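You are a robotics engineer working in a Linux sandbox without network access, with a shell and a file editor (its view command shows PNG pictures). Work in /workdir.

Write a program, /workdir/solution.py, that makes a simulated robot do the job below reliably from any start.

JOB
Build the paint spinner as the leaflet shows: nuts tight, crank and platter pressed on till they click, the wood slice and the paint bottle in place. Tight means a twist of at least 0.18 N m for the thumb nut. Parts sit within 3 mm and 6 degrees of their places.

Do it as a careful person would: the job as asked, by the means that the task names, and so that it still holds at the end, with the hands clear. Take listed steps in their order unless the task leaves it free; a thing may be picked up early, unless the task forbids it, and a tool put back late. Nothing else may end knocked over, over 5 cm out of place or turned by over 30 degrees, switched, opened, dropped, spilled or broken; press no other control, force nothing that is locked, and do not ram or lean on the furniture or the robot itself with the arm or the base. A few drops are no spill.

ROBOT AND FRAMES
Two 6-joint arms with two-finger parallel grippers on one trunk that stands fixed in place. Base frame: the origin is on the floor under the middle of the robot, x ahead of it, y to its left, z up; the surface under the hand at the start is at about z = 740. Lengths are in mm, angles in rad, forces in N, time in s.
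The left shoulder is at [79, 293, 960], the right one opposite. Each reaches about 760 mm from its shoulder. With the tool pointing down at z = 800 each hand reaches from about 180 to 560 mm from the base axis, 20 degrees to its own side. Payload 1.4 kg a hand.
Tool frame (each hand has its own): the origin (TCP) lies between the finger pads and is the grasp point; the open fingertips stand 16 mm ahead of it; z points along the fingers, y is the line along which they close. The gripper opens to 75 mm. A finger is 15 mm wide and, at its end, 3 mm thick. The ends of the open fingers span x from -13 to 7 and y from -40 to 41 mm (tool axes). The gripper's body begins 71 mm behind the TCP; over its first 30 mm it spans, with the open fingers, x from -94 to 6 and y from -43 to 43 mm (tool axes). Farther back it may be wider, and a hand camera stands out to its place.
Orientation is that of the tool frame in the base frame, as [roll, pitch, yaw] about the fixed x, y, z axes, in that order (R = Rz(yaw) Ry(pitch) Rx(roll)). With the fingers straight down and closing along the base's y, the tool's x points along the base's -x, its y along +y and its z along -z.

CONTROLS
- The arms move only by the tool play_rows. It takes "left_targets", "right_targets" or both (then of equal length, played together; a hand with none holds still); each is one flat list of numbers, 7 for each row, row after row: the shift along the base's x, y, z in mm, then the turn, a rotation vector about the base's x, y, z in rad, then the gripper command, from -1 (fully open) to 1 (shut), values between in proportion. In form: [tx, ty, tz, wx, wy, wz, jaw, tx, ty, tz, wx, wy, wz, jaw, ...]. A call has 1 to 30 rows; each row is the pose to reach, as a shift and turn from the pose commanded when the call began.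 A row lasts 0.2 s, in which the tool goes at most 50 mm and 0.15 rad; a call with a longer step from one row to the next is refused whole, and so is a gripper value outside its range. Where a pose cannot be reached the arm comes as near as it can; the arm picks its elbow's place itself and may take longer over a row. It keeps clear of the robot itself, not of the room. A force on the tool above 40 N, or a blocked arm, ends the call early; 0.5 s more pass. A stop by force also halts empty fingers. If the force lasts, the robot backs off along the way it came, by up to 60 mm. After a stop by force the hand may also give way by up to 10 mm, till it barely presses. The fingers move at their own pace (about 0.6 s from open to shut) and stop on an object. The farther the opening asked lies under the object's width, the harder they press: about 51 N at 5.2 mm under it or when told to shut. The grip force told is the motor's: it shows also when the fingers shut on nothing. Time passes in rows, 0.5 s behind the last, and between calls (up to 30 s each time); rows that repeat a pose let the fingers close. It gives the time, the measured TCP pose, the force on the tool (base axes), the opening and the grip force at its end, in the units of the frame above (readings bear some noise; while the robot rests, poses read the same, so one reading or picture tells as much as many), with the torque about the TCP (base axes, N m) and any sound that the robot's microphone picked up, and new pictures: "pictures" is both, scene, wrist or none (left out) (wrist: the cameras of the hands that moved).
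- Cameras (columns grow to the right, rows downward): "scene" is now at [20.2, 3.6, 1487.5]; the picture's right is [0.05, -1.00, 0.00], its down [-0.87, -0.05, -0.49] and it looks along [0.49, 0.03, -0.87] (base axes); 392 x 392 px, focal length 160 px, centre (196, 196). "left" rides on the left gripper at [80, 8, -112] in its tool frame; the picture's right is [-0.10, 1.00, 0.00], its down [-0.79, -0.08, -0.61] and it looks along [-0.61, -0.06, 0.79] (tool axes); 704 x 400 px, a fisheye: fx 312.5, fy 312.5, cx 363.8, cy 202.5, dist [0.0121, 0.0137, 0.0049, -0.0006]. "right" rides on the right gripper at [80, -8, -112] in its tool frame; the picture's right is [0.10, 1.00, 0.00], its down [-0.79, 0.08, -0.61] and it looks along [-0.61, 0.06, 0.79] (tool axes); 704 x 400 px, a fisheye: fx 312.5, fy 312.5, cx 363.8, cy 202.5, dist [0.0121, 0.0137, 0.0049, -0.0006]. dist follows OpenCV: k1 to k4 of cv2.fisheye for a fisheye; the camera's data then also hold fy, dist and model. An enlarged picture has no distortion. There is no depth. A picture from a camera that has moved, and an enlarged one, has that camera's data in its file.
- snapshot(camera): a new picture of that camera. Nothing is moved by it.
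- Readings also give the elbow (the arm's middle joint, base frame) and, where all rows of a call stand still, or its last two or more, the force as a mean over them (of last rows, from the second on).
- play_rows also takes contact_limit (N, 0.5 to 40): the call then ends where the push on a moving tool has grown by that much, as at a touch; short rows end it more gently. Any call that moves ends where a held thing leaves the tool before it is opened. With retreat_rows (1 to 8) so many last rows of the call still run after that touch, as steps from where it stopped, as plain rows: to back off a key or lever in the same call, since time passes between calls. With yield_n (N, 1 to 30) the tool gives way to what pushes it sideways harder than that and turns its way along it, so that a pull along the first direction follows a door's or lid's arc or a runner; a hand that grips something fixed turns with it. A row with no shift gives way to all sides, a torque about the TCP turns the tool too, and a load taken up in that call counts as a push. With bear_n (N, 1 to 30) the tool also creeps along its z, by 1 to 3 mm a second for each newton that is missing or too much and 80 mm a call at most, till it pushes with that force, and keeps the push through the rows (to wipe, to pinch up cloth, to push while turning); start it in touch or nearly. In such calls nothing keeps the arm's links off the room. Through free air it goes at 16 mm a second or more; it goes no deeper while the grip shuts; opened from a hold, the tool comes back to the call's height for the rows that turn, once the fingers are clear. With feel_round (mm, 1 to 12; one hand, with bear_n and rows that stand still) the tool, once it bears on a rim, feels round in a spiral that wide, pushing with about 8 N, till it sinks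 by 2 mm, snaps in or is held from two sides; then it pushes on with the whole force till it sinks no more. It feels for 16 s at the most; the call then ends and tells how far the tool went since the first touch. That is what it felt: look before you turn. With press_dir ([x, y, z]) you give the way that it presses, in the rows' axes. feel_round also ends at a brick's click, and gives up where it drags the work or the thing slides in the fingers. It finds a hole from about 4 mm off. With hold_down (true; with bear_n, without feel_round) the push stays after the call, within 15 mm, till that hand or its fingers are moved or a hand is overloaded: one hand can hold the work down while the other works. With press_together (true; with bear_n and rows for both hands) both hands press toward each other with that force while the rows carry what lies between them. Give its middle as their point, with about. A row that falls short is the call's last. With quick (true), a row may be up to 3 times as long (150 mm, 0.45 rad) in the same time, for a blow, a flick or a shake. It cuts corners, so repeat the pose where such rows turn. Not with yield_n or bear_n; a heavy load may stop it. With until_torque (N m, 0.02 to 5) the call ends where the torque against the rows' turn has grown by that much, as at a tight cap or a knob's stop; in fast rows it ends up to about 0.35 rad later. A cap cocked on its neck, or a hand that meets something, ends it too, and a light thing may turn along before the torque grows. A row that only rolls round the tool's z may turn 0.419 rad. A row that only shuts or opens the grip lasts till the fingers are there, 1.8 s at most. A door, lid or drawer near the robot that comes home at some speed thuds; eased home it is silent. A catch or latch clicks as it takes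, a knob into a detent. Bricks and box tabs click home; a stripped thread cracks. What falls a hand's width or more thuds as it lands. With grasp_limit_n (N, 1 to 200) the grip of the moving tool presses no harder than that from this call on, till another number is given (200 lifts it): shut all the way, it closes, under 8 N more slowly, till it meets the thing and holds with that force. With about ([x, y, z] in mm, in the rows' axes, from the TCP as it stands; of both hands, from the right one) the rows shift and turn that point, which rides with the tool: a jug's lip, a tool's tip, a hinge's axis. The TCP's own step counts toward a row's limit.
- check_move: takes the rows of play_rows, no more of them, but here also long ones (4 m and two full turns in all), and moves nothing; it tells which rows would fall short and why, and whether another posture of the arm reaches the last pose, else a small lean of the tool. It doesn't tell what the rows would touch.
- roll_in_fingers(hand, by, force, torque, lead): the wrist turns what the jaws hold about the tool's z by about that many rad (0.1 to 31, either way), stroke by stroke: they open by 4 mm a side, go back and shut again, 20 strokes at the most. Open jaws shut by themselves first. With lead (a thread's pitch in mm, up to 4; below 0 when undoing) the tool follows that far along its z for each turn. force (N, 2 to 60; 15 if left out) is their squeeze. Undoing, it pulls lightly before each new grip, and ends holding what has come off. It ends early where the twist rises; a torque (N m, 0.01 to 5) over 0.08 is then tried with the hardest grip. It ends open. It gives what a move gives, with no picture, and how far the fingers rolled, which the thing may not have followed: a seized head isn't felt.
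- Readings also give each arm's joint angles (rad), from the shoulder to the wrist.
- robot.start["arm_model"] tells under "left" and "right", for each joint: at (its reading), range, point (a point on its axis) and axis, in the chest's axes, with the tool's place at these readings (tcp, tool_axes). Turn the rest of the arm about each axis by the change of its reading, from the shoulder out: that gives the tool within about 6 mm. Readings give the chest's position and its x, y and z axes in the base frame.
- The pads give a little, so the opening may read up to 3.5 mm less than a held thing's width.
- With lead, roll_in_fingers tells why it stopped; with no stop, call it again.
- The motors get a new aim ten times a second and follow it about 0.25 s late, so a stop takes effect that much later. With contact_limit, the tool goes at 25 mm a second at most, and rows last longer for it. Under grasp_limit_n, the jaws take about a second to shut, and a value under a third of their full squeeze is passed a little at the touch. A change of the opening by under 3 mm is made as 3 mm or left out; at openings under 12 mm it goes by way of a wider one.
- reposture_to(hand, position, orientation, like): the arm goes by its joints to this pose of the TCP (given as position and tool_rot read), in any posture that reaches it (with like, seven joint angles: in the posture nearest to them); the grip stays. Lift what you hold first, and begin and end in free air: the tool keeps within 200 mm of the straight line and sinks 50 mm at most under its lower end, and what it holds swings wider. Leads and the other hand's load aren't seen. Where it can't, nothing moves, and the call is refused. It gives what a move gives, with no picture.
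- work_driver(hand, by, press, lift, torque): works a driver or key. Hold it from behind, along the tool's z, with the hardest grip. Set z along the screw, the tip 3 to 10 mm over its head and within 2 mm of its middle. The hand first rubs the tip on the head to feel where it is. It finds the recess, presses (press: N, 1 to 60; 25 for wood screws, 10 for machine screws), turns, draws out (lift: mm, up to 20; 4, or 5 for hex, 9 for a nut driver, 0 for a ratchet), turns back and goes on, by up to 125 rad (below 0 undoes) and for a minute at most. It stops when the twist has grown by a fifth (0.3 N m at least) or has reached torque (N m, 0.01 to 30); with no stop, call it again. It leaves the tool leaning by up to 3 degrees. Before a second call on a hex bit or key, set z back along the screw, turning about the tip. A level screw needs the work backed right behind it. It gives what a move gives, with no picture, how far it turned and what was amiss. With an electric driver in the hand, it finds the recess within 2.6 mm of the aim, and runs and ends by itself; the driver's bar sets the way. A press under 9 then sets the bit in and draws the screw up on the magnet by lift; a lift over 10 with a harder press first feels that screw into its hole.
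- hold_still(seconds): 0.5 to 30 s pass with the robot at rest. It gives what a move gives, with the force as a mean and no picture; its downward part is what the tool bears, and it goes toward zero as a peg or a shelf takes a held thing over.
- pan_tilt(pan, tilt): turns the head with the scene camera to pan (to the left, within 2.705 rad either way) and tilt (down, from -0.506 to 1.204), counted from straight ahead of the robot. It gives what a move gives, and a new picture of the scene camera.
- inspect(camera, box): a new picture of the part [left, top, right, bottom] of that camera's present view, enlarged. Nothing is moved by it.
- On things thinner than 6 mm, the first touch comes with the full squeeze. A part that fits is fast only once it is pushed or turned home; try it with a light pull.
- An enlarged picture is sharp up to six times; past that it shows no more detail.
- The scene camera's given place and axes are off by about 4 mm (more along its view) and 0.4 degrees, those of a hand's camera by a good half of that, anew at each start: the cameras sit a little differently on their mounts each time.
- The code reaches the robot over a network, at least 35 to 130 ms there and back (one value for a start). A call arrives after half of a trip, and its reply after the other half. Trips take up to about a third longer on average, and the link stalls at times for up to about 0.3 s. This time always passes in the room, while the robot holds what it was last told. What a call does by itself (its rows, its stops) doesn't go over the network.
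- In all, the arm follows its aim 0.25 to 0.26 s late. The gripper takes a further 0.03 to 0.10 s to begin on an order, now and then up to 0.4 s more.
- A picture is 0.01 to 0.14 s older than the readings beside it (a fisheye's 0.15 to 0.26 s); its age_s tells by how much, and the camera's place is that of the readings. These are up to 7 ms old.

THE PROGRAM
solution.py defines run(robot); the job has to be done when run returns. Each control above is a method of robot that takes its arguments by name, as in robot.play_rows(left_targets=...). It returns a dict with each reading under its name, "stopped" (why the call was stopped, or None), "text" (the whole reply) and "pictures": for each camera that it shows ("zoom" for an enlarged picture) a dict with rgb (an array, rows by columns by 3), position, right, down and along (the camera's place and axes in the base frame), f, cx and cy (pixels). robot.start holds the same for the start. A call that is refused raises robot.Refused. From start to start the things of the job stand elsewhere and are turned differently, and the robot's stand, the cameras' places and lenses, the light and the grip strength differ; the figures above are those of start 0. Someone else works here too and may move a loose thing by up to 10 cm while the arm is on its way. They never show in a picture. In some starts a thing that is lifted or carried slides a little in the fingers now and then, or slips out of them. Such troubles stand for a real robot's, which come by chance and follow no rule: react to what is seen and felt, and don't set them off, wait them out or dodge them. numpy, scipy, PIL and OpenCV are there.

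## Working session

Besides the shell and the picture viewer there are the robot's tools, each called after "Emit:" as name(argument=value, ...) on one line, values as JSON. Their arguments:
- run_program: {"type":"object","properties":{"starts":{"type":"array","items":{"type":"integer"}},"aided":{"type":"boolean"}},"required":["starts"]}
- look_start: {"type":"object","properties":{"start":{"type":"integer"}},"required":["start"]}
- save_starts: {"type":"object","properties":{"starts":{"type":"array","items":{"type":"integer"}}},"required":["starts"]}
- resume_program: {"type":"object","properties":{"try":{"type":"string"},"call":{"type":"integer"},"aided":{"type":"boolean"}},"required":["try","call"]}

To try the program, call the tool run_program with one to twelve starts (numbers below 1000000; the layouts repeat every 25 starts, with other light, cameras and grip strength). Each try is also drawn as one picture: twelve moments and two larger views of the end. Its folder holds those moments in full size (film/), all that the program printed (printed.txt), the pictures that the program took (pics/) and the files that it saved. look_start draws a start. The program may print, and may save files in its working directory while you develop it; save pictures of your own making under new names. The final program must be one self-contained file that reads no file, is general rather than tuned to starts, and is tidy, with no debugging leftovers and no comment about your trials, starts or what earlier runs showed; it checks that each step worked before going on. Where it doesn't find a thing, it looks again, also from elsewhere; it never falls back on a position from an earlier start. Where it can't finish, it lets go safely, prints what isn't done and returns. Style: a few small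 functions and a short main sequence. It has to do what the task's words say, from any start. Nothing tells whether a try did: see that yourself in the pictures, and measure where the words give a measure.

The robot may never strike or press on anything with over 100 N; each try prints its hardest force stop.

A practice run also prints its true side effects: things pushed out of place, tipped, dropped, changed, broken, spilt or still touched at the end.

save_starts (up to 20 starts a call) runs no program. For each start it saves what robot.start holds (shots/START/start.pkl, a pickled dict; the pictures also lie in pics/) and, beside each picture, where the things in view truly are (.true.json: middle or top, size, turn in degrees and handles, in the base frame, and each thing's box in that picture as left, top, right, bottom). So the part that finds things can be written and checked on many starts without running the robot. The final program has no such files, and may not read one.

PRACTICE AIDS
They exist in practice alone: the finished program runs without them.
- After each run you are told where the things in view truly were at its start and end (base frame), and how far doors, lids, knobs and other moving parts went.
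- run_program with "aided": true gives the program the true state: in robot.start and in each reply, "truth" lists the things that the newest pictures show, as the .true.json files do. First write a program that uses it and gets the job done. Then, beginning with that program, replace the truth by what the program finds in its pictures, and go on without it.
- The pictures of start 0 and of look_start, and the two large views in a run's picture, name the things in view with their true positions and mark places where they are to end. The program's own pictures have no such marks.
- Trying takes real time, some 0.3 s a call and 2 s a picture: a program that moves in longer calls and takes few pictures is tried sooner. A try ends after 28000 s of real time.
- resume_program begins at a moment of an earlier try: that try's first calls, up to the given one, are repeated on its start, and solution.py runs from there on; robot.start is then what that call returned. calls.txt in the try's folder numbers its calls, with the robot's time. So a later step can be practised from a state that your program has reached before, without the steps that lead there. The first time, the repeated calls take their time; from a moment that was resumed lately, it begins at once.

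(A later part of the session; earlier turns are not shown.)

```bash
cd /workdir; cat dev/src/a_geom.py dev/src/b_view.py dev/src/c_shape.py
```

```text
import copy
import itertools
from collections import Counter
from contextlib import suppress
from dataclasses import dataclass

import cv2
import numpy as np
from scipy.spatial.transform import Rotation

TABLE_Z = 740.0
DEG = np.pi / 180
UP = np.array([0.0, 0.0, 1.0])


# ---------------------------------------------------------------- poses (4 x 4 matrices, mm)

def rot(vector):
    return Rotation.from_rotvec(vector).as_matrix()


def rotvec(matrix):
    return Rotation.from_matrix(matrix).as_rotvec()


def pose(position=(0, 0, 0), rotation=np.eye(3)):
    out = np.eye(4)
    out[:3, :3], out[:3, 3] = rotation, position
    return out


def upright(x, y, z, yaw=0.0):
    return pose((x, y, z), rot(UP * yaw))


def yaw_of(frame):
    return np.arctan2(frame[1, 0], frame[0, 0])


def inv(frame):
    return pose(-frame[:3, :3].T @ frame[:3, 3], frame[:3, :3].T)


def apply(frame, points):
    return np.asarray(points) @ frame[:3, :3].T + frame[:3, 3]


def apart(a, b):
    """Level distance between two poses."""
    return np.linalg.norm(a[:2, 3] - b[:2, 3])


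def lean_of(frame):
    return np.arccos(np.clip(frame[2, 2], -1, 1))


def shifted(frame, shift):
    return pose(frame[:3, 3] + shift, frame[:3, :3])


def wrap(angle, period=2 * np.pi):
    return (angle + period / 2) % period - period / 2


def unit(vectors):
    return vectors / (np.linalg.norm(vectors, axis=-1, keepdims=True) + 1e-9)


# ---------------------------------------------------------------- kinematics

SHOULDER = {"left": np.array([60.0, 300.0, 960.0]), "right": np.array([60.0, -300.0, 960.0])}
SHOULDER_OFFSET, UPPER_ARM, FOREARM, WRIST_LINK = 20.0, 264.0, 252.2, 74.0
WRIST_IN_TOOL = np.array([-44.0, 0.0, -166.3])
TOOL_DOWN = np.diag([-1.0, 1.0, -1.0])


def tool_rotation(heading, tilt):
    """Fingers down, closing level and across the heading, tips leaning ahead by tilt."""
    return rot(UP * heading) @ rot([0, -tilt, 0]) @ TOOL_DOWN


def inverse_kinematics(side, tool):
    """Swing, shoulder, elbow bend, wrist pitch, wrist side and roll for tool poses, and the arm's stretch."""
    x, y, z = (tool[..., :3, :3] @ WRIST_IN_TOOL + tool[..., :3, 3] - SHOULDER[side]).T
    swing = np.arctan2(y, x)
    hand = rot(-np.multiply.outer(swing, UP)) @ tool[..., :3, :3] @ TOOL_DOWN
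    lean, aside = np.arctan2(-hand[..., 0, 2], hand[..., 2, 2]), np.arcsin(np.clip(-hand[..., 1, 2], -1, 1))
    roll = np.arctan2(hand[..., 1, 0], hand[..., 1, 1])
    out = np.hypot(x, y) - SHOULDER_OFFSET - WRIST_LINK * np.sin(lean)
    up = z + WRIST_LINK * np.cos(lean)
    stretch = np.hypot(out, up)
    bend = np.arccos(np.clip((stretch ** 2 - UPPER_ARM ** 2 - FOREARM ** 2) / (2 * UPPER_ARM * FOREARM), -1, 1))
    shoulder = np.arctan2(out, up) - np.arctan2(FOREARM * np.sin(bend), UPPER_ARM + FOREARM * np.cos(bend))
    return np.array([swing, shoulder, bend, np.pi - 0.240 - shoulder - bend - lean, aside, roll]), stretch


def forward_kinematics(side, joints):
    swing, shoulder, bend, pitch, aside, roll = joints
    lean = np.pi - 0.240 - shoulder - bend - pitch
    out = UPPER_ARM * np.sin(shoulder) + FOREARM * np.sin(shoulder + bend) + WRIST_LINK * np.sin(lean)
    up = UPPER_ARM * np.cos(shoulder) + FOREARM * np.cos(shoulder + bend) - WRIST_LINK * np.cos(lean)
    rotation = Rotation.from_euler("ZYX", [swing, -lean, aside]).as_matrix() @ rot(UP * roll) @ TOOL_DOWN
    wrist = SHOULDER[side] + rot(UP * swing) @ [out + SHOULDER_OFFSET, 0, up]
    return pose(wrist - rotation @ WRIST_IN_TOOL, rotation)


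# ---------------------------------------------------------------- pictures

class View:
    """A picture with its lens and the camera's pose in the world."""

    def __init__(self, picture):
        self.rgb = np.ascontiguousarray(picture["rgb"])
        self.focal, self.centre = picture["f"], np.array([picture["cx"], picture["cy"]]) - 0.5
        self.dist = picture.get("dist")
        u, _, v = np.linalg.svd(np.array([picture["right"], picture["down"], picture["along"]], float).T)
        self.frame = pose(picture["position"], u @ v)
        self.free = np.full(self.rgb.shape[:2], 255, np.uint8)
        self.smoothed = {}

    def tones(self, scale):
        """The picture smoothed for its scale in pixels a millimetre, with contrast alike in light and shade."""
        sigma = max(0.6, round(0.15 * scale, 1))
        if sigma not in self.smoothed:
            self.smoothed[sigma] = np.log(blur(self.rgb.astype(np.float32), sigma) + 25)
        return self.smoothed[sigma]

    def without(self, things, margin):
        """The same view with these things masked out."""
        view = copy.copy(self)
        view.free = self.free.copy()
        for thing in things:
            for layer in thing.shape.layers:
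                view.hide(apply(thing.frame, layer.hull), margin)
        return view

    def nudged(self, step):
        view = copy.copy(self)
        view.frame = nudged(self.frame, step, self.frame[:3, 3])
        return view

    def pixels(self, local):
        """Pixels of points given in the camera's axes; points behind it land far outside."""
        if self.dist is None:
            return self.centre + self.focal * local[..., :2] / np.maximum(local[..., 2:], 1e-3)
        radius = np.linalg.norm(local[..., :2], axis=-1, keepdims=True) + 1e-9
        angle = np.arctan2(radius, local[..., 2:])
        bent = angle * np.polyval([*self.dist[::-1], 1], angle ** 2)
        return self.centre + self.focal * local[..., :2] * np.where(angle < 1.12, bent, 9) / radius

    def project(self, points):
        return self.pixels(apply(inv(self.frame), points))

    def sample(self, image, pixels):
        return cv2.remap(image, np.clip(pixels, -9, 9999).astype(np.float32), None, cv2.INTER_LINEAR)

    def sees(self, pixels):
        return self.sample(self.free, np.atleast_3d(pixels.T).T).reshape(pixels.shape[:-1]) == 255

    def hide(self, points, margin=2):
        """Mark the convex outline of these world points as not to be used."""
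        local = apply(inv(self.frame), points)
        pixels = self.pixels(local[local[:, 2] > 5])
        pixels = pixels[np.abs(pixels).max(axis=1) < 2500]
        if len(pixels) > 2:
            hull = cv2.convexHull(np.round(pixels).astype(np.int32))
            cv2.fillConvexPoly(self.free, hull, 0)
            cv2.polylines(self.free, [hull], True, 0, 2 * margin)


def blur(image, sigma, valid=None):
    if valid is None:
        return cv2.GaussianBlur(image, (0, 0), sigma)
    weight = valid.astype(np.float32)
    return blur(image * weight[..., None], sigma) / (blur(weight, sigma)[..., None] + 1e-4)


def grain(rgb, valid):
    """Fine brightness and colour pattern of a surface, free of shading and exposure."""
    logs = np.log(rgb.astype(np.float32) + 10)
    logs = np.dstack([logs[..., 1], 2 * (logs[..., 0] - logs[..., 2])])
    return np.tanh((blur(logs, 0.9, valid) - blur(logs, 6, valid)) * 10) * valid[..., None]


def robust_step(jacobian, residual, scale, prior, offset):
    """Gauss-Newton step with Cauchy weights; prior holds the standard deviation of each unknown."""
    step = np.zeros(len(prior))
    for width in (4, 2, 1, 1, 1):
        miss = (residual - jacobian @ step).reshape(len(residual), -1)
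        weight = 1 / (1 + (miss ** 2).sum(axis=1) / (width * scale) ** 2)
        rows = (jacobian.T * np.sqrt(weight) / scale).T.reshape(-1, len(prior))
        wanted = (residual.T * np.sqrt(weight) / scale).T.ravel()
        normal = rows.T @ rows + np.diag(1 / prior ** 2)
        step = np.linalg.solve(normal, rows.T @ wanted - offset / prior ** 2)
    return step, weight, np.linalg.inv(normal)


def nudged(frame, step, pivot):
    """The frame after a small shift and a turn about the pivot."""
    return pose(pivot + step[:3], rot(step[3:])) @ pose(-pivot) @ frame


def motion_jacobian(points, pivot):
    """How points move with the six numbers that nudged() takes."""
    turn = np.cross(np.eye(3), (points - pivot)[:, None, :]).transpose(0, 2, 1)
    return np.concatenate([np.broadcast_to(np.eye(3), turn.shape), turn], axis=2)


def table_jacobian(places, eye):
    """How the table points that a camera sees move when it is nudged."""
    rays = places - eye
    level = np.broadcast_to(np.eye(2), (len(rays), 2, 2))
    return np.concatenate([level, -(rays[:, :2] / rays[:, 2:])[..., None]], axis=2) @ motion_jacobian(places, eye)


class TableMap:
    """The table top seen from straight above, one pixel a millimetre. Its wood grain tells where a hand camera is."""

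    ORIGIN, SHAPE, HALF = np.array([100, -760]), (800, 1520), 14

    def __init__(self, views):
        rows, columns = np.indices(self.SHAPE, np.float32)
        self.grid = np.dstack([rows + self.ORIGIN[0], columns + self.ORIGIN[1], 0 * rows + TABLE_Z]).astype(np.float32)
        self.eye = views[0].frame[:3, 3]
        self.rgb, self.seen = np.zeros(self.grid.shape, np.float32), np.zeros(self.SHAPE, bool)
        for view in views:
            self.paste(view)
        cy, cx = self.eye[:2] - self.ORIGIN + 0.5
        self.view = View({"rgb": self.rgb, "f": self.eye[2] - TABLE_Z, "cx": cx, "cy": cy, "position": self.eye,
                          "right": (0, 1, 0), "down": (1, 0, 0), "along": (0, 0, -1)})
        self.view.free = self.seen * np.uint8(255)
        self.grain = self.usable = None

    def paste(self, view):
        pixels = view.project(self.grid)
        rgb, inside = view.sample(view.rgb, pixels).astype(np.float32), view.sees(pixels)
        shared = inside & self.seen
        if shared.sum() > 200:
            rgb *= np.median((self.rgb[shared] + 1) / (rgb[shared] + 1), axis=0)
        new = inside & ~self.seen
        self.rgb[new], self.seen[new] = rgb[new], True

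    def cell(self, points):
        return np.clip(np.round(np.asarray(points)[..., :2] - self.ORIGIN).astype(int), 0, np.array(self.SHAPE) - 1)

    def learn_grain(self, bare):
        self.usable, self.grain = bare, grain(self.rgb, bare)

    def matches(self, view, reach):
        """Patches of the picture found again on the map: their places, shifts and how sharply these are fixed."""
        eye, half = view.frame[:3, 3], self.HALF
        span = min(420.0, 3.5 * (eye[2] - TABLE_Z))
        edge = half + reach
        low = np.maximum(self.cell(eye - span), edge)
        high = np.minimum(self.cell(eye + span), np.array(self.SHAPE) - edge - 1)
        area = np.s_[low[0]:high[0], low[1]:high[1]]
        grid = self.grid[area]
        pixels = view.project(grid)
        valid = view.sees(pixels) & (np.linalg.norm(grid[..., :2] - eye[:2], axis=2) < span)
        flat = grain(view.sample(blur(view.rgb, max(0.3, 0.4 * view.focal / (1.5 * (eye[2] - TABLE_Z)))), pixels), valid)
        whole = cv2.blur((valid & self.usable[area]).astype(np.float32), (2 * half + 1,) * 2, borderType=cv2.BORDER_CONSTANT)
        stride = max(8, int(np.sqrt((whole > 0.9).sum() / (150 if reach > 6 else 350))))
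        found = []
        for i, j in np.argwhere(whole[half:-half:stride, half:-half:stride] > 0.9) * stride + half:
            row, column = low + (i, j)
            score = cv2.matchTemplate(self.grain[row - edge:row + edge + 1, column - edge:column + edge + 1],
                                      flat[i - half:i + half + 1, j - half:j + half + 1], cv2.TM_CCORR_NORMED)
            a, b = np.unravel_index(score.argmax(), score.shape)
            if score[a, b] < 0.6 or min(a, b) == 0 or max(a, b) == 2 * reach:
                continue
            s = score[a - 1:a + 2, b - 1:b + 2].astype(float)
            cross = (s[0, 2] + s[2, 0] - s[0, 0] - s[2, 2]) / 4
            curve = np.array([[2 * s[1, 1] - s[0, 1] - s[2, 1], cross], [cross, 2 * s[1, 1] - s[1, 0] - s[1, 2]]])
            if np.linalg.eigvalsh(curve)[0] > 0.002:
                fine = np.linalg.solve(curve, [(s[2, 1] - s[0, 1]) / 2, (s[1, 2] - s[1, 0]) / 2]).clip(-1, 1)
                sharp = np.linalg.cholesky(curve / (1.02 - s[1, 1]) / 2).T
                found.append((grid[i, j], np.array([a, b]) - reach + fine, sharp))
        return [np.array(column, float) for column in zip(*found)]

    def locate(self, view, reach):
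        """Correct the view's pose; returns the covariance of the fix about the camera, or None."""
        start, offset = view.frame, np.zeros(6)
        prior = np.array([3, 3, 3, 0.02, 0.02, 0.02]) * reach / 6
        for window in [w for w in (30, 12, 5) if w <= reach] + [2]:
            found = self.matches(view, window)
            if not found or len(found[0]) < 12:
                break
            places, shifts, sharp = found
            if window > 5:
                _, agree = cv2.findHomography(places[:, :2], places[:, :2] + shifts, cv2.RANSAC, 2.0)
                if agree is None or agree.sum() < 12:
                    break
                places, shifts, sharp = (column[agree.ravel() > 0] for column in found)
            eye = view.frame[:3, 3]
            step, weight, spread = robust_step(sharp @ table_jacobian(places, eye), (sharp @ shifts[..., None])[..., 0],
                                               0.1 * window + 0.1, prior, offset)
            view.frame, offset = nudged(view.frame, step, eye), offset + step
            if window == 2 and (weight > 0.5).sum() >= 12:
                self.quality = (weight > 0.5).sum(), len(weight)  # dbg
                return spread
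        view.frame = start
        return None

    def tilt_error(self, views):
        """The turn of the scene camera that makes the map agree with these located hand pictures."""
        rows, misses = [], []
        for k, view in enumerate(views):
            places, shifts, sharp = self.matches(view, 3)
            row = np.zeros((len(places), 2, 2 + 6 * len(views)))
            row[..., :2] = -table_jacobian(places, self.eye)[..., 3:5]
            row[..., 2 + 6 * k:8 + 6 * k] = table_jacobian(places, view.frame[:3, 3])
            rows.append(sharp @ row)
            misses.append((sharp @ shifts[..., None])[..., 0])
        prior = np.r_[0.01, 0.01, [10, 10, 10, 0.03, 0.03, 0.03] * len(views)]
        return robust_step(np.vstack(rows), np.vstack(misses), 0.3, prior, 0 * prior)[0][:2]


# ---------------------------------------------------------------- shapes, and fitting them to pictures

def circle(radius, x=0.0, y=0.0, corners=48, first=0.0):
    turns = first + np.arange(corners) * 2 * np.pi / corners
    return np.c_[x + radius * np.cos(turns), y + radius * np.sin(turns)]


def rectangle(length, width):
    corners = np.array([[1, -1], [1, 1], [-1, 1], [-1, -1]]) * [length / 2, width / 2]
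    return np.linspace(corners, np.roll(corners, -1, axis=0), 6, endpoint=False, axis=1).reshape(-1, 2)


def box_points(*spans, step=np.inf):
    return np.array(list(itertools.product(*(np.linspace(a, b, 2 + int(abs(b - a) // step)) for a, b in spans))))


def cog(teeth, *flank):
    """A gear's outline from one tooth flank, given as (radius, half thickness) from root to tip."""
    tooth = [(r, -w) for r, w in flank] + list(flank[::-1])
    return np.vstack([tooth @ rot(-UP * 2 * np.pi * k / teeth)[:2, :2] for k in range(teeth)])


class Layer:
    """An anticlockwise outline, less its holes, that stands between two heights. A thin one shows its top rim only."""

    CELL, BORDER = 0.25, 20

    def __init__(self, low, high, outline, *holes):
        self.low, self.high, self.loops = low, high, [outline] + [hole[::-1] for hole in holes]
        self.hull = np.vstack([np.c_[outline, 0 * outline[:, 0] + z] for z in (low, high)])
        self.corner = outline.min(axis=0) - self.BORDER
        inside = np.zeros(np.int32((outline.max(axis=0) + self.BORDER - self.corner) / self.CELL) + 1, np.uint8)
        cv2.fillPoly(inside, [np.int32((loop - self.corner)[:, ::-1] / self.CELL * 8) for loop in self.loops], 1, shift=3)
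        self.flat = self.CELL * (cv2.distanceTransform(1 - inside, cv2.DIST_L2, 5) - cv2.distanceTransform(inside, cv2.DIST_L2, 5))

    def moved(self, frame):
        loops = [loop @ frame[:2, :2].T + frame[:2, 3] for loop in self.loops]
        return Layer(self.low + frame[2, 3], self.high + frame[2, 3], loops[0], *(hole[::-1] for hole in loops[1:]))

    def level_gap(self, points):
        cell = np.clip(np.int32((points[..., :2] - self.corner) / self.CELL + 0.5), 0, np.array(self.flat.shape) - 1)
        return self.flat[cell[..., 0], cell[..., 1]]

    def gap(self, points):
        """Distance from the layer or what lies under it."""
        return np.maximum(self.level_gap(points), points[..., 2] - self.high)

    def hides(self, points, eye, margin):
        heights = np.linspace(self.low, self.high, int((self.high - self.low) / 1.2) + 2)
        part = (heights - points[:, 2:]) / (eye[2] - points[:, 2:])
        crossings = points[:, None, :2] + part[..., None] * (eye - points)[:, None, :2]
        return ((self.level_gap(crossings) < margin) & (part > 0) & (part < 1)).any(axis=1)

    def edges(self, eye, spacing):
        """Rows of point, tangent and outward direction along the rims and down the outline as seen from eye."""
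        rows = []
        for loop in self.loops:
            sides = np.roll(loop, -1, axis=0) - loop
            ends = np.r_[0, np.cumsum(np.linalg.norm(sides, axis=1))]
            along = np.arange(spacing / 2, ends[-1], spacing)
            k = np.searchsorted(ends, along) - 1
            out = np.c_[unit(sides)[:, ::-1] * [1, -1], 0 * ends[1:]]
            points = loop[k] + unit(sides[k]) * (along - ends[k])[:, None]
            for z in (self.high, self.low)[:1 + (self.high - self.low > 1.1)]:
                rows.append(np.c_[points, 0 * k + z, unit(sides[k]), 0 * k, out[k] + UP])
            facing = ((eye[:2] - loop) * out[:, :2]).sum(axis=1) > 0
            if loop is self.loops[0] and self.high - self.low > 1.1:
                for k in np.flatnonzero(facing != np.roll(facing, 1)):
                    rows += [[[*loop[k], z, *UP, *unit(out[k] + out[k - 1])]]
                             for z in np.arange(self.low + spacing / 2, self.high, spacing)]
        return np.vstack(rows)


class Shape:
    def __init__(self, *layers):
        self.layers = layers
        self.height = max(layer.high for layer in layers)
        self.hull = np.vstack([layer.hull for layer in layers])
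        self.radius = np.linalg.norm(self.hull[:, :2], axis=1).max()

    def hides(self, frame, points, eye, margin):
        """Which of these points the shape, at this pose, hides from the eye."""
        points, eye = apply(inv(frame), points), apply(inv(frame), eye)
        return np.any([layer.hides(points, eye, margin) for layer in self.layers], axis=0)

    def footprint(self):
        """Level points that fill the shape's outline."""
        points = box_points(*zip(self.hull.min(axis=0)[:2], self.hull.max(axis=0)[:2]), (0, 0), step=12)[::2]
        inside = np.min([layer.gap(points) for layer in self.layers], axis=0) < 0.5
        return np.vstack([points[inside], max(self.layers, key=lambda layer: layer.flat.size).hull[::6] * [1, 1, 0]])

    def edges(self, frame, view, others=(), spacing=1.5):
        """Points and tangents, in the shape's frame, of the edges that the view shows."""
        eye = view.frame[:3, 3]
        rows = np.vstack([layer.edges(apply(inv(frame), eye), spacing) for layer in self.layers])
        rows = rows[view.sees(view.project(apply(frame, rows[:, :3])))]
        rows = rows[~self.hides(frame, apply(frame, rows[:, :3] + 0.4 * rows[:, 6:]), eye, 0)]
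        for other in others:
            rows = rows[~other.shape.hides(other.frame, apply(frame, rows[:, :3] + 1.2 * rows[:, 6:]), eye, 0.8)]
        return rows[:, :3], rows[:, 3:6]


def edge_normals(view, points, tangents):
    pixels = view.project(points)
    return pixels, unit(view.project(points + 0.1 * tangents) - pixels)[:, ::-1] * [1, -1]


def scale_at(view, frame):
    return view.focal / np.linalg.norm(frame[:3, 3] - view.frame[:3, 3])


def doubled(normals):
    x, y = normals.T
    return np.c_[x * x - y * y, 2 * x * y]


def edge_directions(view, scale):
    """For each pixel the doubled angle of the edge there, as a vector as long as the edge is clear (0 to 1)."""
    gx, gy = (cv2.Scharr(view.tones(scale), cv2.CV_32F, *axis) / 32 * max(1, 0.3 * scale) for axis in ((1, 0), (0, 1)))
    xx, yy, xy = (gx * gx).sum(axis=2), (gy * gy).sum(axis=2), (gx * gy).sum(axis=2)
    return blur(np.dstack([xx - yy, 2 * xy]) / (xx + yy + 0.05 ** 2)[..., None], max(0.5, 0.3 * scale))


def search(view, shape, frame, reach, turns=(0.0,), others=(), directions=None):
    """The best of the shape's level shifts and turns, and how well its edges match there."""
    if directions is None:
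        directions = edge_directions(view, scale_at(view, frame))
    steps = np.arange(-reach, reach + 0.1, 1.0)
    shifts = np.array([(x, y, 0) for x in steps for y in steps])
    best = (-1.0, frame)
    for turn in turns:
        turned = frame @ upright(0, 0, 0, turn)
        points, tangents = shape.edges(turned, view, others, max(1.5, shape.radius / 25))
        if len(points) < 10:
            continue
        points = apply(turned, points)
        _, normals = edge_normals(view, points, tangents @ turned[:3, :3].T)
        scores = (view.sample(directions, view.project(points + shifts[:, None])) * doubled(normals)).sum(axis=2).mean(axis=1)
        if scores.max() > best[0]:
            best = scores.max(), shifted(turned, shifts[scores.argmax()])
    return best


def evidence(views, shape, frame, others=()):
    """How well a picture's edges run like the shape's (up to 1), taken over those of the direction that fits worst."""
    best = 0.0
    for view in views:
        points, tangents = shape.edges(frame, view, others)
        if len(points) >= 12:
            pixels, normals = edge_normals(view, apply(frame, points), tangents @ frame[:3, :3].T)
            scores = (view.sample(edge_directions(view, scale_at(view, frame)), pixels[None])[0] * doubled(normals)).sum(axis=1)
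            by_direction = np.linalg.solve(normals.T @ normals + np.eye(2), normals.T * scores @ normals)
            best = max(best, np.linalg.eigvals(by_direction).real.min())
    return best


def edge_misses(view, image, points, tangents, window):
    """How far, in mm across each edge, the picture shows it from where it is expected; how the miss changes as
    the point moves; and how clear the edge is."""
    pixels, normals = edge_normals(view, points, tangents)
    change = np.stack([((view.project(points + 0.1 * axis) - pixels) * normals).sum(axis=1) * 10 for axis in np.eye(3)], 1)
    scale = np.linalg.norm(change, axis=1) + 1e-6
    across = np.arange(-16, 17) / 12 * window
    lines = pixels[:, None] + normals[:, None] * (scale[:, None] * across)[..., None]
    beside = (normals[:, ::-1] * [1, -1] * scale[:, None] * 0.4)[:, None]
    profile = sum(view.sample(image, lines + k * beside) for k in (-1, 0, 1)) / 3
    slope = np.linalg.norm(profile[:, 2:] - profile[:, :-2], axis=2) / (window / 6 * np.minimum(scale, 3.3))[:, None]
    peaks = (slope[:, 1:-1] >= slope[:, 2:]) & (slope[:, 1:-1] > slope[:, :-2])
    k = (peaks * np.sqrt(slope[:, 1:-1]) * np.exp(-(across[2:-2] / window) ** 2)).argmax(axis=1)
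    left, middle, right = (slope[np.arange(len(k)), k + n] for n in range(3))
    miss = across[k + 2] + window / 24 * np.clip((right - left) / (2 * middle - left - right + 1e-9), -1, 1)
    clear = middle ** 2 / (middle ** 2 + 0.03 ** 2) * peaks.any(axis=1) * view.sees(lines[np.arange(len(k)), k + 2])
    return miss, change / scale[:, None], clear


def refine(views, shape, frame, prior, others=(), windows=(2.0, 1.2, 0.8)):
    """Fit the shape's edges; prior gives the freedom of shift and turn. Returns the pose and the share matched."""
    pivot, offset, share = frame[:3, 3], np.zeros(6), 0.0
    images = [view.tones(scale_at(view, frame)) for view in views]
    for window in windows:
        rows, misses, clears = [], [], []
        for view, image in zip(views, images):
            points, tangents = shape.edges(frame, view, others, 1.0)
            if len(points):
                points = apply(frame, points)
                miss, change, clear = edge_misses(view, image, points, tangents @ frame[:3, :3].T, window)
                rows.append((change[:, None] @ motion_jacobian(points, pivot))[:, 0] * np.sqrt(clear)[:, None])
                misses.append(miss * np.sqrt(clear))
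                clears.append(clear)
        if not rows:
            return frame, 0.0
        step, weight, _ = robust_step(np.vstack(rows), np.concatenate(misses), 0.1 + 0.15 * window, np.array(prior), offset)
        frame, offset, share = nudged(frame, step, pivot), offset + step, np.mean(weight * np.concatenate(clears))
    return frame, share


ON_TABLE = (1.0, 1.0, 1e-4, 1e-6, 1e-6, 0.05)
```

```bash
cd /workdir; cat dev/src/d_parts.py dev/src/e_arm.py
```

```text
# ---------------------------------------------------------------- the kit (outlines stop short of the bevels)

BOARD_TOP, ROW_Y, WELL = 18.0, 5.0, (112.0, -43.0)
STUDS, AXLES = (-122.0, 122.0), (-60.2, 6.4, 48.5)
ROUND = 0


@dataclass(eq=False)
class Pinch:
    """A way to take hold of a thing."""
    width: float             # between the fingers
    height: float            # of the fingertips over the thing's underside
    at: tuple = (0.0, 0.0)
    turns: tuple = (0.0,)

    @property
    def opening(self):
        return min(75.0, self.width + 14)


@dataclass(eq=False)
class Kind:
    name: str
    count: int
    tint: tuple              # logarithm of its colour over that of the table's wood
    symmetry: int            # how often it looks the same in a full turn
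    shape: Shape
    pinches: list
    least: float = 0.18      # evidence that a picture has to give of it

    def alike(self, frame):
        """The poses that put such a thing in the same place."""
        count = self.symmetry or 24
        return frame[..., None, :, :] @ [upright(0, 0, 0, 2 * np.pi * k / count) for k in range(count)]


@dataclass(eq=False)
class Thing:
    kind: Kind
    frame: np.ndarray
    shape: Shape


def gear(teeth, height):
    pitch = 1.75 * teeth
    flank = (pitch - 4.5, 2.3), (pitch - 0.4, 2.4), (pitch + 2.85, 0.7)
    return Shape(Layer(0.4, 9.6, cog(teeth, *flank)), Layer(9.6, height - 0.8, circle(8.9), circle(4.25)))


def base_shape():
    layers = [Layer(0.5, 17.5, rectangle(280, 134), circle(14.9, *WELL))]
    for places, radius, tip, height in (STUDS, 2.9, 2.0, 61.0), (AXLES, 3.95, 2.5, 45.6):
        for x in places:
            layers += [Layer(BOARD_TOP, height - 2.7, circle(radius, x, ROW_Y)),
                       Layer(height - 0.2, height, circle(tip, x, ROW_Y))]
    return Shape(*layers)


def cover_shape():
    holes = [circle(3.75, x) for x in STUDS] + [circle(9.8, x) for x in AXLES]
    return Shape(Layer(0.5, 7.5, rectangle(272, 42), *holes), Layer(7.5, 11.1, circle(14.9, AXLES[2]), holes[-1]))


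def ring(low, high, *radii):
    return Layer(low, high, *map(circle, radii))


def tube(height, outer, inner):
    return Shape(ring(0.65, height - 0.75, outer, inner), ring(height - 0.7, height, outer - 0.6, inner + 0.65))


def nut_shape():
    def dodecagons(*radii):
        return [circle(radius, corners=12, first=15 * DEG) for radius in radii]

    return Shape(Layer(4.5, 12.3, *dodecagons(13, 3.3)), Layer(12.3, 13, *dodecagons(12.4, 3.9)))


def crank_shape():
    arm = np.vstack([circle(18, corners=12)[3:10], circle(8.5, 31.5, corners=12)[[10, 11, 0, 1, 2]]])
    handle = [Layer(z - 1, z, circle(radius, 31.5)) for z, radius in ((18.7, 6.4), (35.1, 7.4), (39.1, 4.95))]
    return Shape(Layer(12.5, 18.4, arm), ring(1.5, 8.7, 17.9), *handle)


BASE = Kind("base", 1, (0.27, 0.27, 0.3), 1, base_shape(), [Pinch(8, 22, (AXLES[1], ROW_Y), np.arange(24) * 15 * DEG)])
COVER = Kind("cover", 1, (-0.56, -0.07, 0.72), 1, cover_shape(), [Pinch(42, 1.5, (0, 0), (0, np.pi))], 0.36)
GUARD = Kind("splash guard", 1, (0.11, 0.29, 0.58), ROUND,
             Shape(ring(1, 34.6, 54, 50.8), ring(0.8, 2.6, 50.8, 15.6)), [Pinch(3, 22, (0, 52.4), (0, np.pi))])
LARGE_GEAR = Kind("large gear", 1, (0.31, 0.29, -0.7), 24, gear(24, 38), [Pinch(18, 15)])
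PLATTER = Kind("platter", 1, (-0.86, 0.13, 0.5), ROUND,
               Shape(ring(16.5, 20.5, 28.9, 24.8), ring(13.5, 16.5, 28.9), ring(0.8, 13.5, 13)), [Pinch(58, 10)])
MEDIUM_GEAR = Kind("medium gear", 1, (-0.72, 0, -0.18), 14, gear(14, 21), [Pinch(18, 11.5)])
SLICE = Kind("wood slice", 1, (0.41, 0.44, 0.48), ROUND, Shape(ring(15.6, 16.1, 21.9), ring(0.8, 14.9, 24)), [Pinch(48, 7)])
SMALL_GEAR = Kind("small gear", 1, (-0.17, -1.0, -0.88), 10, gear(10, 38), [Pinch(18, 15)])
CRANK = Kind("crank", 1, (0.44, 0.11, -0.18), 1, crank_shape(),
             [Pinch(36, 4, (0, 0), (0, np.pi)), Pinch(58, 8, (11, 0), (-np.pi / 2, np.pi / 2))])
BOTTLE = Kind("paint bottle", 1, (0.19, 0.07, -1.35), ROUND,
              Shape(ring(1.1, 43.7, 14.1), ring(51.6, 61.8, 8.1), ring(61.8, 77.5, 1.6)), [Pinch(28, 30)])
NUT = Kind("thumb nut", 2, (0.1, 0.05, -0.55), 12, nut_shape(), [Pinch(25.5, 5.5)])
WASHER = Kind("washer", 3, (0.32, 0.5, 0.8), ROUND, tube(8, 11, 4.35), [Pinch(22, 1.5)])
SLEEVE = Kind("sleeve", 2, (-1.2, -1.05, -0.73), ROUND, tube(22, 9, 3.35), [Pinch(18, 4)])
PUSH_POINT = Kind("point to push on", 0, (), ROUND, Shape(ring(0, 0, 1)), [Pinch(0, 0, (3, 0))])
GEARS = LARGE_GEAR, MEDIUM_GEAR, SMALL_GEAR
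KINDS = BASE, COVER, GUARD, LARGE_GEAR, PLATTER, MEDIUM_GEAR, SLICE, SMALL_GEAR, CRANK, BOTTLE, NUT, WASHER, SLEEVE


@dataclass(eq=False)
class Seat:
    """A part's place on the base. Entry is the height over it at which the part first meets its pin or rim,
    rise the height at which it rests until it is screwed or pressed home."""
    kind: Kind
    x: float
    y: float
    z: float
    entry: float
    rise: float = 0.0
    yaw: float = 0.0
    tried: bool = False

    def frame(self):
        return upright(self.x, self.y, self.z + self.rise, self.yaw)


def assembly(seats):
    return Shape(*BASE.shape.layers, *(layer.moved(seat.frame()) for seat in seats for layer in seat.kind.shape.layers))


def leaflet_steps():
    large, medium, small = AXLES
    return [*(Seat(WASHER, x, ROW_Y, 18, 27.6) for x in AXLES),
            *(Seat(kind, x, ROW_Y, 26, 19.6) for kind, x in zip(GEARS, AXLES)),
            *(Seat(SLEEVE, x, ROW_Y, 18, 43) for x in STUDS),
            Seat(COVER, 0, ROW_Y, 40, 24),
            *(Seat(NUT, x, ROW_Y, 48, 7.5, rise=5.5) for x in STUDS),
            Seat(CRANK, large, ROW_Y, 55, 7, rise=2),
            Seat(GUARD, small, ROW_Y, 48, 4),
            Seat(PLATTER, small, ROW_Y, 55, 7, rise=2),
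            Seat(SLICE, small, ROW_Y, 70.5, 5),
            Seat(BOTTLE, *WELL, 6, 12)]


# ---------------------------------------------------------------- the hand (tool frame)

# Cross-sections of a finger: z, x on the camera's side, x on the far side, thickness.
FINGER = np.array([[16, 5.6, -1.9, 2.9], [10, 6, -8.9, 3.7], [0, 7, -17.2, 4.7], [-10, 8, -23.9, 5.4],
                   [-28, 9, -34.8, 10.8], [-45, 10, -75.8, 17.1], [-60, 12, -94, 23]])
BODY = box_points((-94, 10), (-48, 48), (-68, -100), step=15)


def finger_sections(width, sign):
    return np.array([box_points((near, far), (sign * width / 2, sign * (width / 2 + thick)), (z, z))[::2]
                     for z, near, far, thick in FINGER])


def hand_points(width):
    """Points all over the fingers, the gripper's body, its camera and the camera's line of sight."""
    points = [BODY, box_points((68, 94), (-22, 22), (-98, -126), step=11), np.linspace((28, 0, -35), (80, 0, -112), 10)]
    for z in np.r_[16:-12:-3, -15:-60:-6]:
        near, far, thick = (np.interp(-z, -FINGER[:, 0], column) for column in FINGER.T[1:])
        side = box_points((near, far - 3), (width / 2, width / 2 + thick), (z, z), step=7)[::2]
        points += [side, side * [1, -1, 1]]
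    return np.vstack(points)


class FingerOutline:
    """The edges of the fingers that stand out in the hand's own picture."""

    def __init__(self, width):
        corners = [finger_sections(width, sign)[:-1] for sign in (1, -1)]
        lines = [np.vstack([c[::-1, 2], c[:1, 0], c[:, 1]]) for c in corners]
        ends = np.vstack([np.stack([line[:-1], line[1:]], axis=1) for line in lines])
        self.points = np.linspace(ends[:, 0], ends[:, 1], 17)[1::2].reshape(-1, 3)
        self.tangents = np.tile(unit(ends[:, 1] - ends[:, 0]), (8, 1))

    def edges(self, *_):
        return self.points, self.tangents


# ---------------------------------------------------------------- arms

class Failure(Exception):
    """A step did not go as planned."""


class Stopped(Failure):
    """A move ended early."""


def heading_of(tool):
    return np.arctan2(-tool[0, 1], tool[1, 1])


class Arm:
    """One arm. Its readings are off by a shift and by a few degrees in the wrist's joints; pictures tell by how much.
    Its joints trail their commands, so each is led by its lag in the way that it last went."""

    LAG = np.array([3, 13, 9, 5, 4, 5]) * 1e-3

    def __init__(self, bench, side):
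        self.bench, self.side, self.opening = bench, side, 75.0
        self.slip, self.twist = np.zeros(3), np.zeros(6)
        self.held = self.pinch = self.grasp = self.source = None
        self.misses = Counter()
        self.start_afresh()
        view = View(bench.state["pictures"][side])
        fingers, _ = refine([view], FingerOutline(self.told("width")), self.aim, (3, 3, 3, 1e-5, 1e-5, 1e-5),
                            windows=(5, 3, 1.5, 1))
        self.mount = inv(fingers) @ view.frame
        self.first_view, self.first_reading = self.masked(view), self.aim

    def start_afresh(self):
        self.aim, self.lead, self.sag = self.reading(), np.zeros(6), np.zeros(6)
        self.start_from_here()

    def start_from_here(self):
        """Let the next move begin where the hand is, not where it was sent."""
        self.goal = inverse_kinematics(self.side, self.reading())[0]

    def told(self, name):
        return self.bench.state[f"{self.side}_{name}"]

    def holds(self):
        return max(self.pinch.width - 4.5, 0.7) < self.told("width") < self.pinch.width + 3

    def reading(self):
        return pose(self.told("position"), Rotation.from_euler("xyz", self.told("tool_rot")).as_matrix())

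    def joints(self, tools):
        """The joint readings, and the arm's stretch, at true poses of the tool."""
        joints, stretch = inverse_kinematics(self.side, pose(-self.slip) @ tools)
        return (joints.T - self.twist).T, stretch

    def pose_at(self, joints):
        return shifted(forward_kinematics(self.side, joints + self.twist), self.slip)

    def tool(self):
        return self.pose_at(inverse_kinematics(self.side, self.reading())[0])

    def learn(self, camera, reading):
        """Take over the correction that a located picture gives."""
        true, joints = camera @ inv(self.mount), inverse_kinematics(self.side, reading)[0]
        wrists = [Rotation.from_matrix(rot(-UP * joints[0]) @ frame[:3, :3] @ TOOL_DOWN) for frame in (true, reading)]
        self.twist[3:] = wrap(wrists[0].as_euler("YXZ") - wrists[1].as_euler("YXZ"))
        self.slip = self.slip + true[:3, 3] - self.pose_at(joints)[:3, 3]

    def reaches(self, tools, spare=0.0):
        """Whether the arm is long enough for these poses; spare (1 for a working pose) leaves room for corrections."""
        joints, stretch = self.joints(tools)
        return (stretch < 514 - 12 * spare) & (joints[3] < 1.52 - 0.04 * spare)

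    def clears_trunk(self, tools):
        wrist, link, camera = (tools[:, :3] @ [*point, 1] - self.slip for point in (WRIST_IN_TOOL, (-44, 0, -240), (80, 0, -112)))
        return (np.minimum(wrist, link)[:, 0] > 255) & (np.linalg.norm((camera - SHOULDER[self.side])[:, :2], axis=1) > 105)

    def line(self, start, end, step):
        """Poses along a straight line, turning the way that the wrist can."""
        swings = [self.joints(frame)[0][0] for frame in (start, end)]
        turn = swings[1] + wrap(heading_of(end) - swings[1]) - swings[0] - wrap(heading_of(start) - swings[0])
        shift, rest = end[:3, 3] - start[:3, 3], rotvec(rot(-UP * turn) @ end[:3, :3] @ start[:3, :3].T)
        count = int(max(np.linalg.norm(shift) / step, np.hypot(turn, np.linalg.norm(rest)) / min(0.125, step / 80))) + 1
        return [pose(start[:3, 3] + shift * part, rot(UP * turn * part) @ rot(rest * part) @ start[:3, :3])
                for part in np.arange(1, count + 1) / count]

    def drawn_in(self, frame):
        inward = unit((SHOULDER[self.side] - frame[:3, 3]) * [1, 1, 0])
        for _ in range(200):
            if self.reaches(frame):
                break
            frame = shifted(frame, inward)
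        return frame

    def play(self, aims, **options):
        """Play commanded poses, one a row, or more where a row would be too long."""
        rows = []
        for last, aim in zip([self.aim] + aims, aims):
            move = inv(last) @ aim
            fits = np.linalg.norm(move[:3, 3]) < 49 and np.linalg.norm(rotvec(move[:3, :3])) < 0.147
            rows += [aim] if fits else self.line(last, aim, 45)
        jaw = float(np.clip(1 - self.opening / 37.5, -1, 1))
        for part in np.array_split(rows, (len(rows) + 20) // 21):
            targets = [[*(aim[:3, 3] - self.aim[:3, 3]), *rotvec(aim[:3, :3] @ self.aim[:3, :3].T), jaw] for aim in part]
            reply = self.bench.call("play_rows", **{f"{self.side}_targets": np.ravel(targets).tolist()}, **options)
            self.aim = part[-1]
            if reply["stopped"]:
                self.start_afresh()
                raise Stopped(reply["stopped"])

    def move(self, *targets, step=35, pause=True, **options):
        """Go through true poses of the tool."""
        aims = []
        for target in targets:
            for frame in self.line(self.pose_at(self.goal), target, step):
                last, self.goal = self.goal, self.joints(self.drawn_in(frame))[0]
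                self.lead = np.clip(self.lead + (self.goal - last) / 2e-3, -1, 1)
                aim = forward_kinematics(self.side, self.goal + self.lead * self.LAG)
                aims.append(nudged(aim, self.sag, aim[:3, 3]))
            aims += aims[-1:] * pause
        self.play(aims, **options)

    def settle(self, target, level=1.2, height=2.0):
        """Go to a pose in free air, again and again till the hand is that near it."""
        for _ in range(4):
            self.move(target, step=6)
            goal, tool = self.pose_at(self.goal), self.tool()
            miss, turn = (goal - tool)[:3, 3], rotvec(goal[:3, :3] @ tool[:3, :3].T)
            note("  settle", miss, turn / DEG, self.sag[:3], self.sag[3:] / DEG)  # dbg
            if np.linalg.norm(miss[:2]) < level and abs(miss[2]) < height and np.linalg.norm(turn) < 1.2 * DEG:
                break
            self.sag = np.clip(self.sag + 0.9 * np.r_[miss, turn] - 0.7 * np.r_[miss.clip(-5, 5), turn.clip(-DEG, DEG)], -20, 20)
            self.start_from_here()

    def set_jaw(self, width, **options):
        self.opening = width
        self.play([self.aim] * 3, **options)

    def picture(self, box=None):
        """The hand camera's picture, or an enlarged part of it."""
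        if box is None:
            return self.masked(View(self.bench.call("snapshot", camera=self.side)["pictures"][self.side]))
        return self.masked(View(self.bench.call("inspect", camera=self.side, box=list(map(float, box)))["pictures"]["zoom"]))

    def masked(self, view):
        """The view at the camera's true pose, with the hand itself masked out."""
        tool = self.tool()
        view.frame = tool @ self.mount
        view.call = len(LOGGED.log) - 1  # dbg
        for sign in (1, -1):
            sections = finger_sections(self.told("width"), sign)
            for pair in zip(sections, sections[1:]):
                view.hide(apply(tool, np.vstack(pair)), int(view.focal / 130))
        view.hide(apply(tool, BODY), 6)
        return view
```

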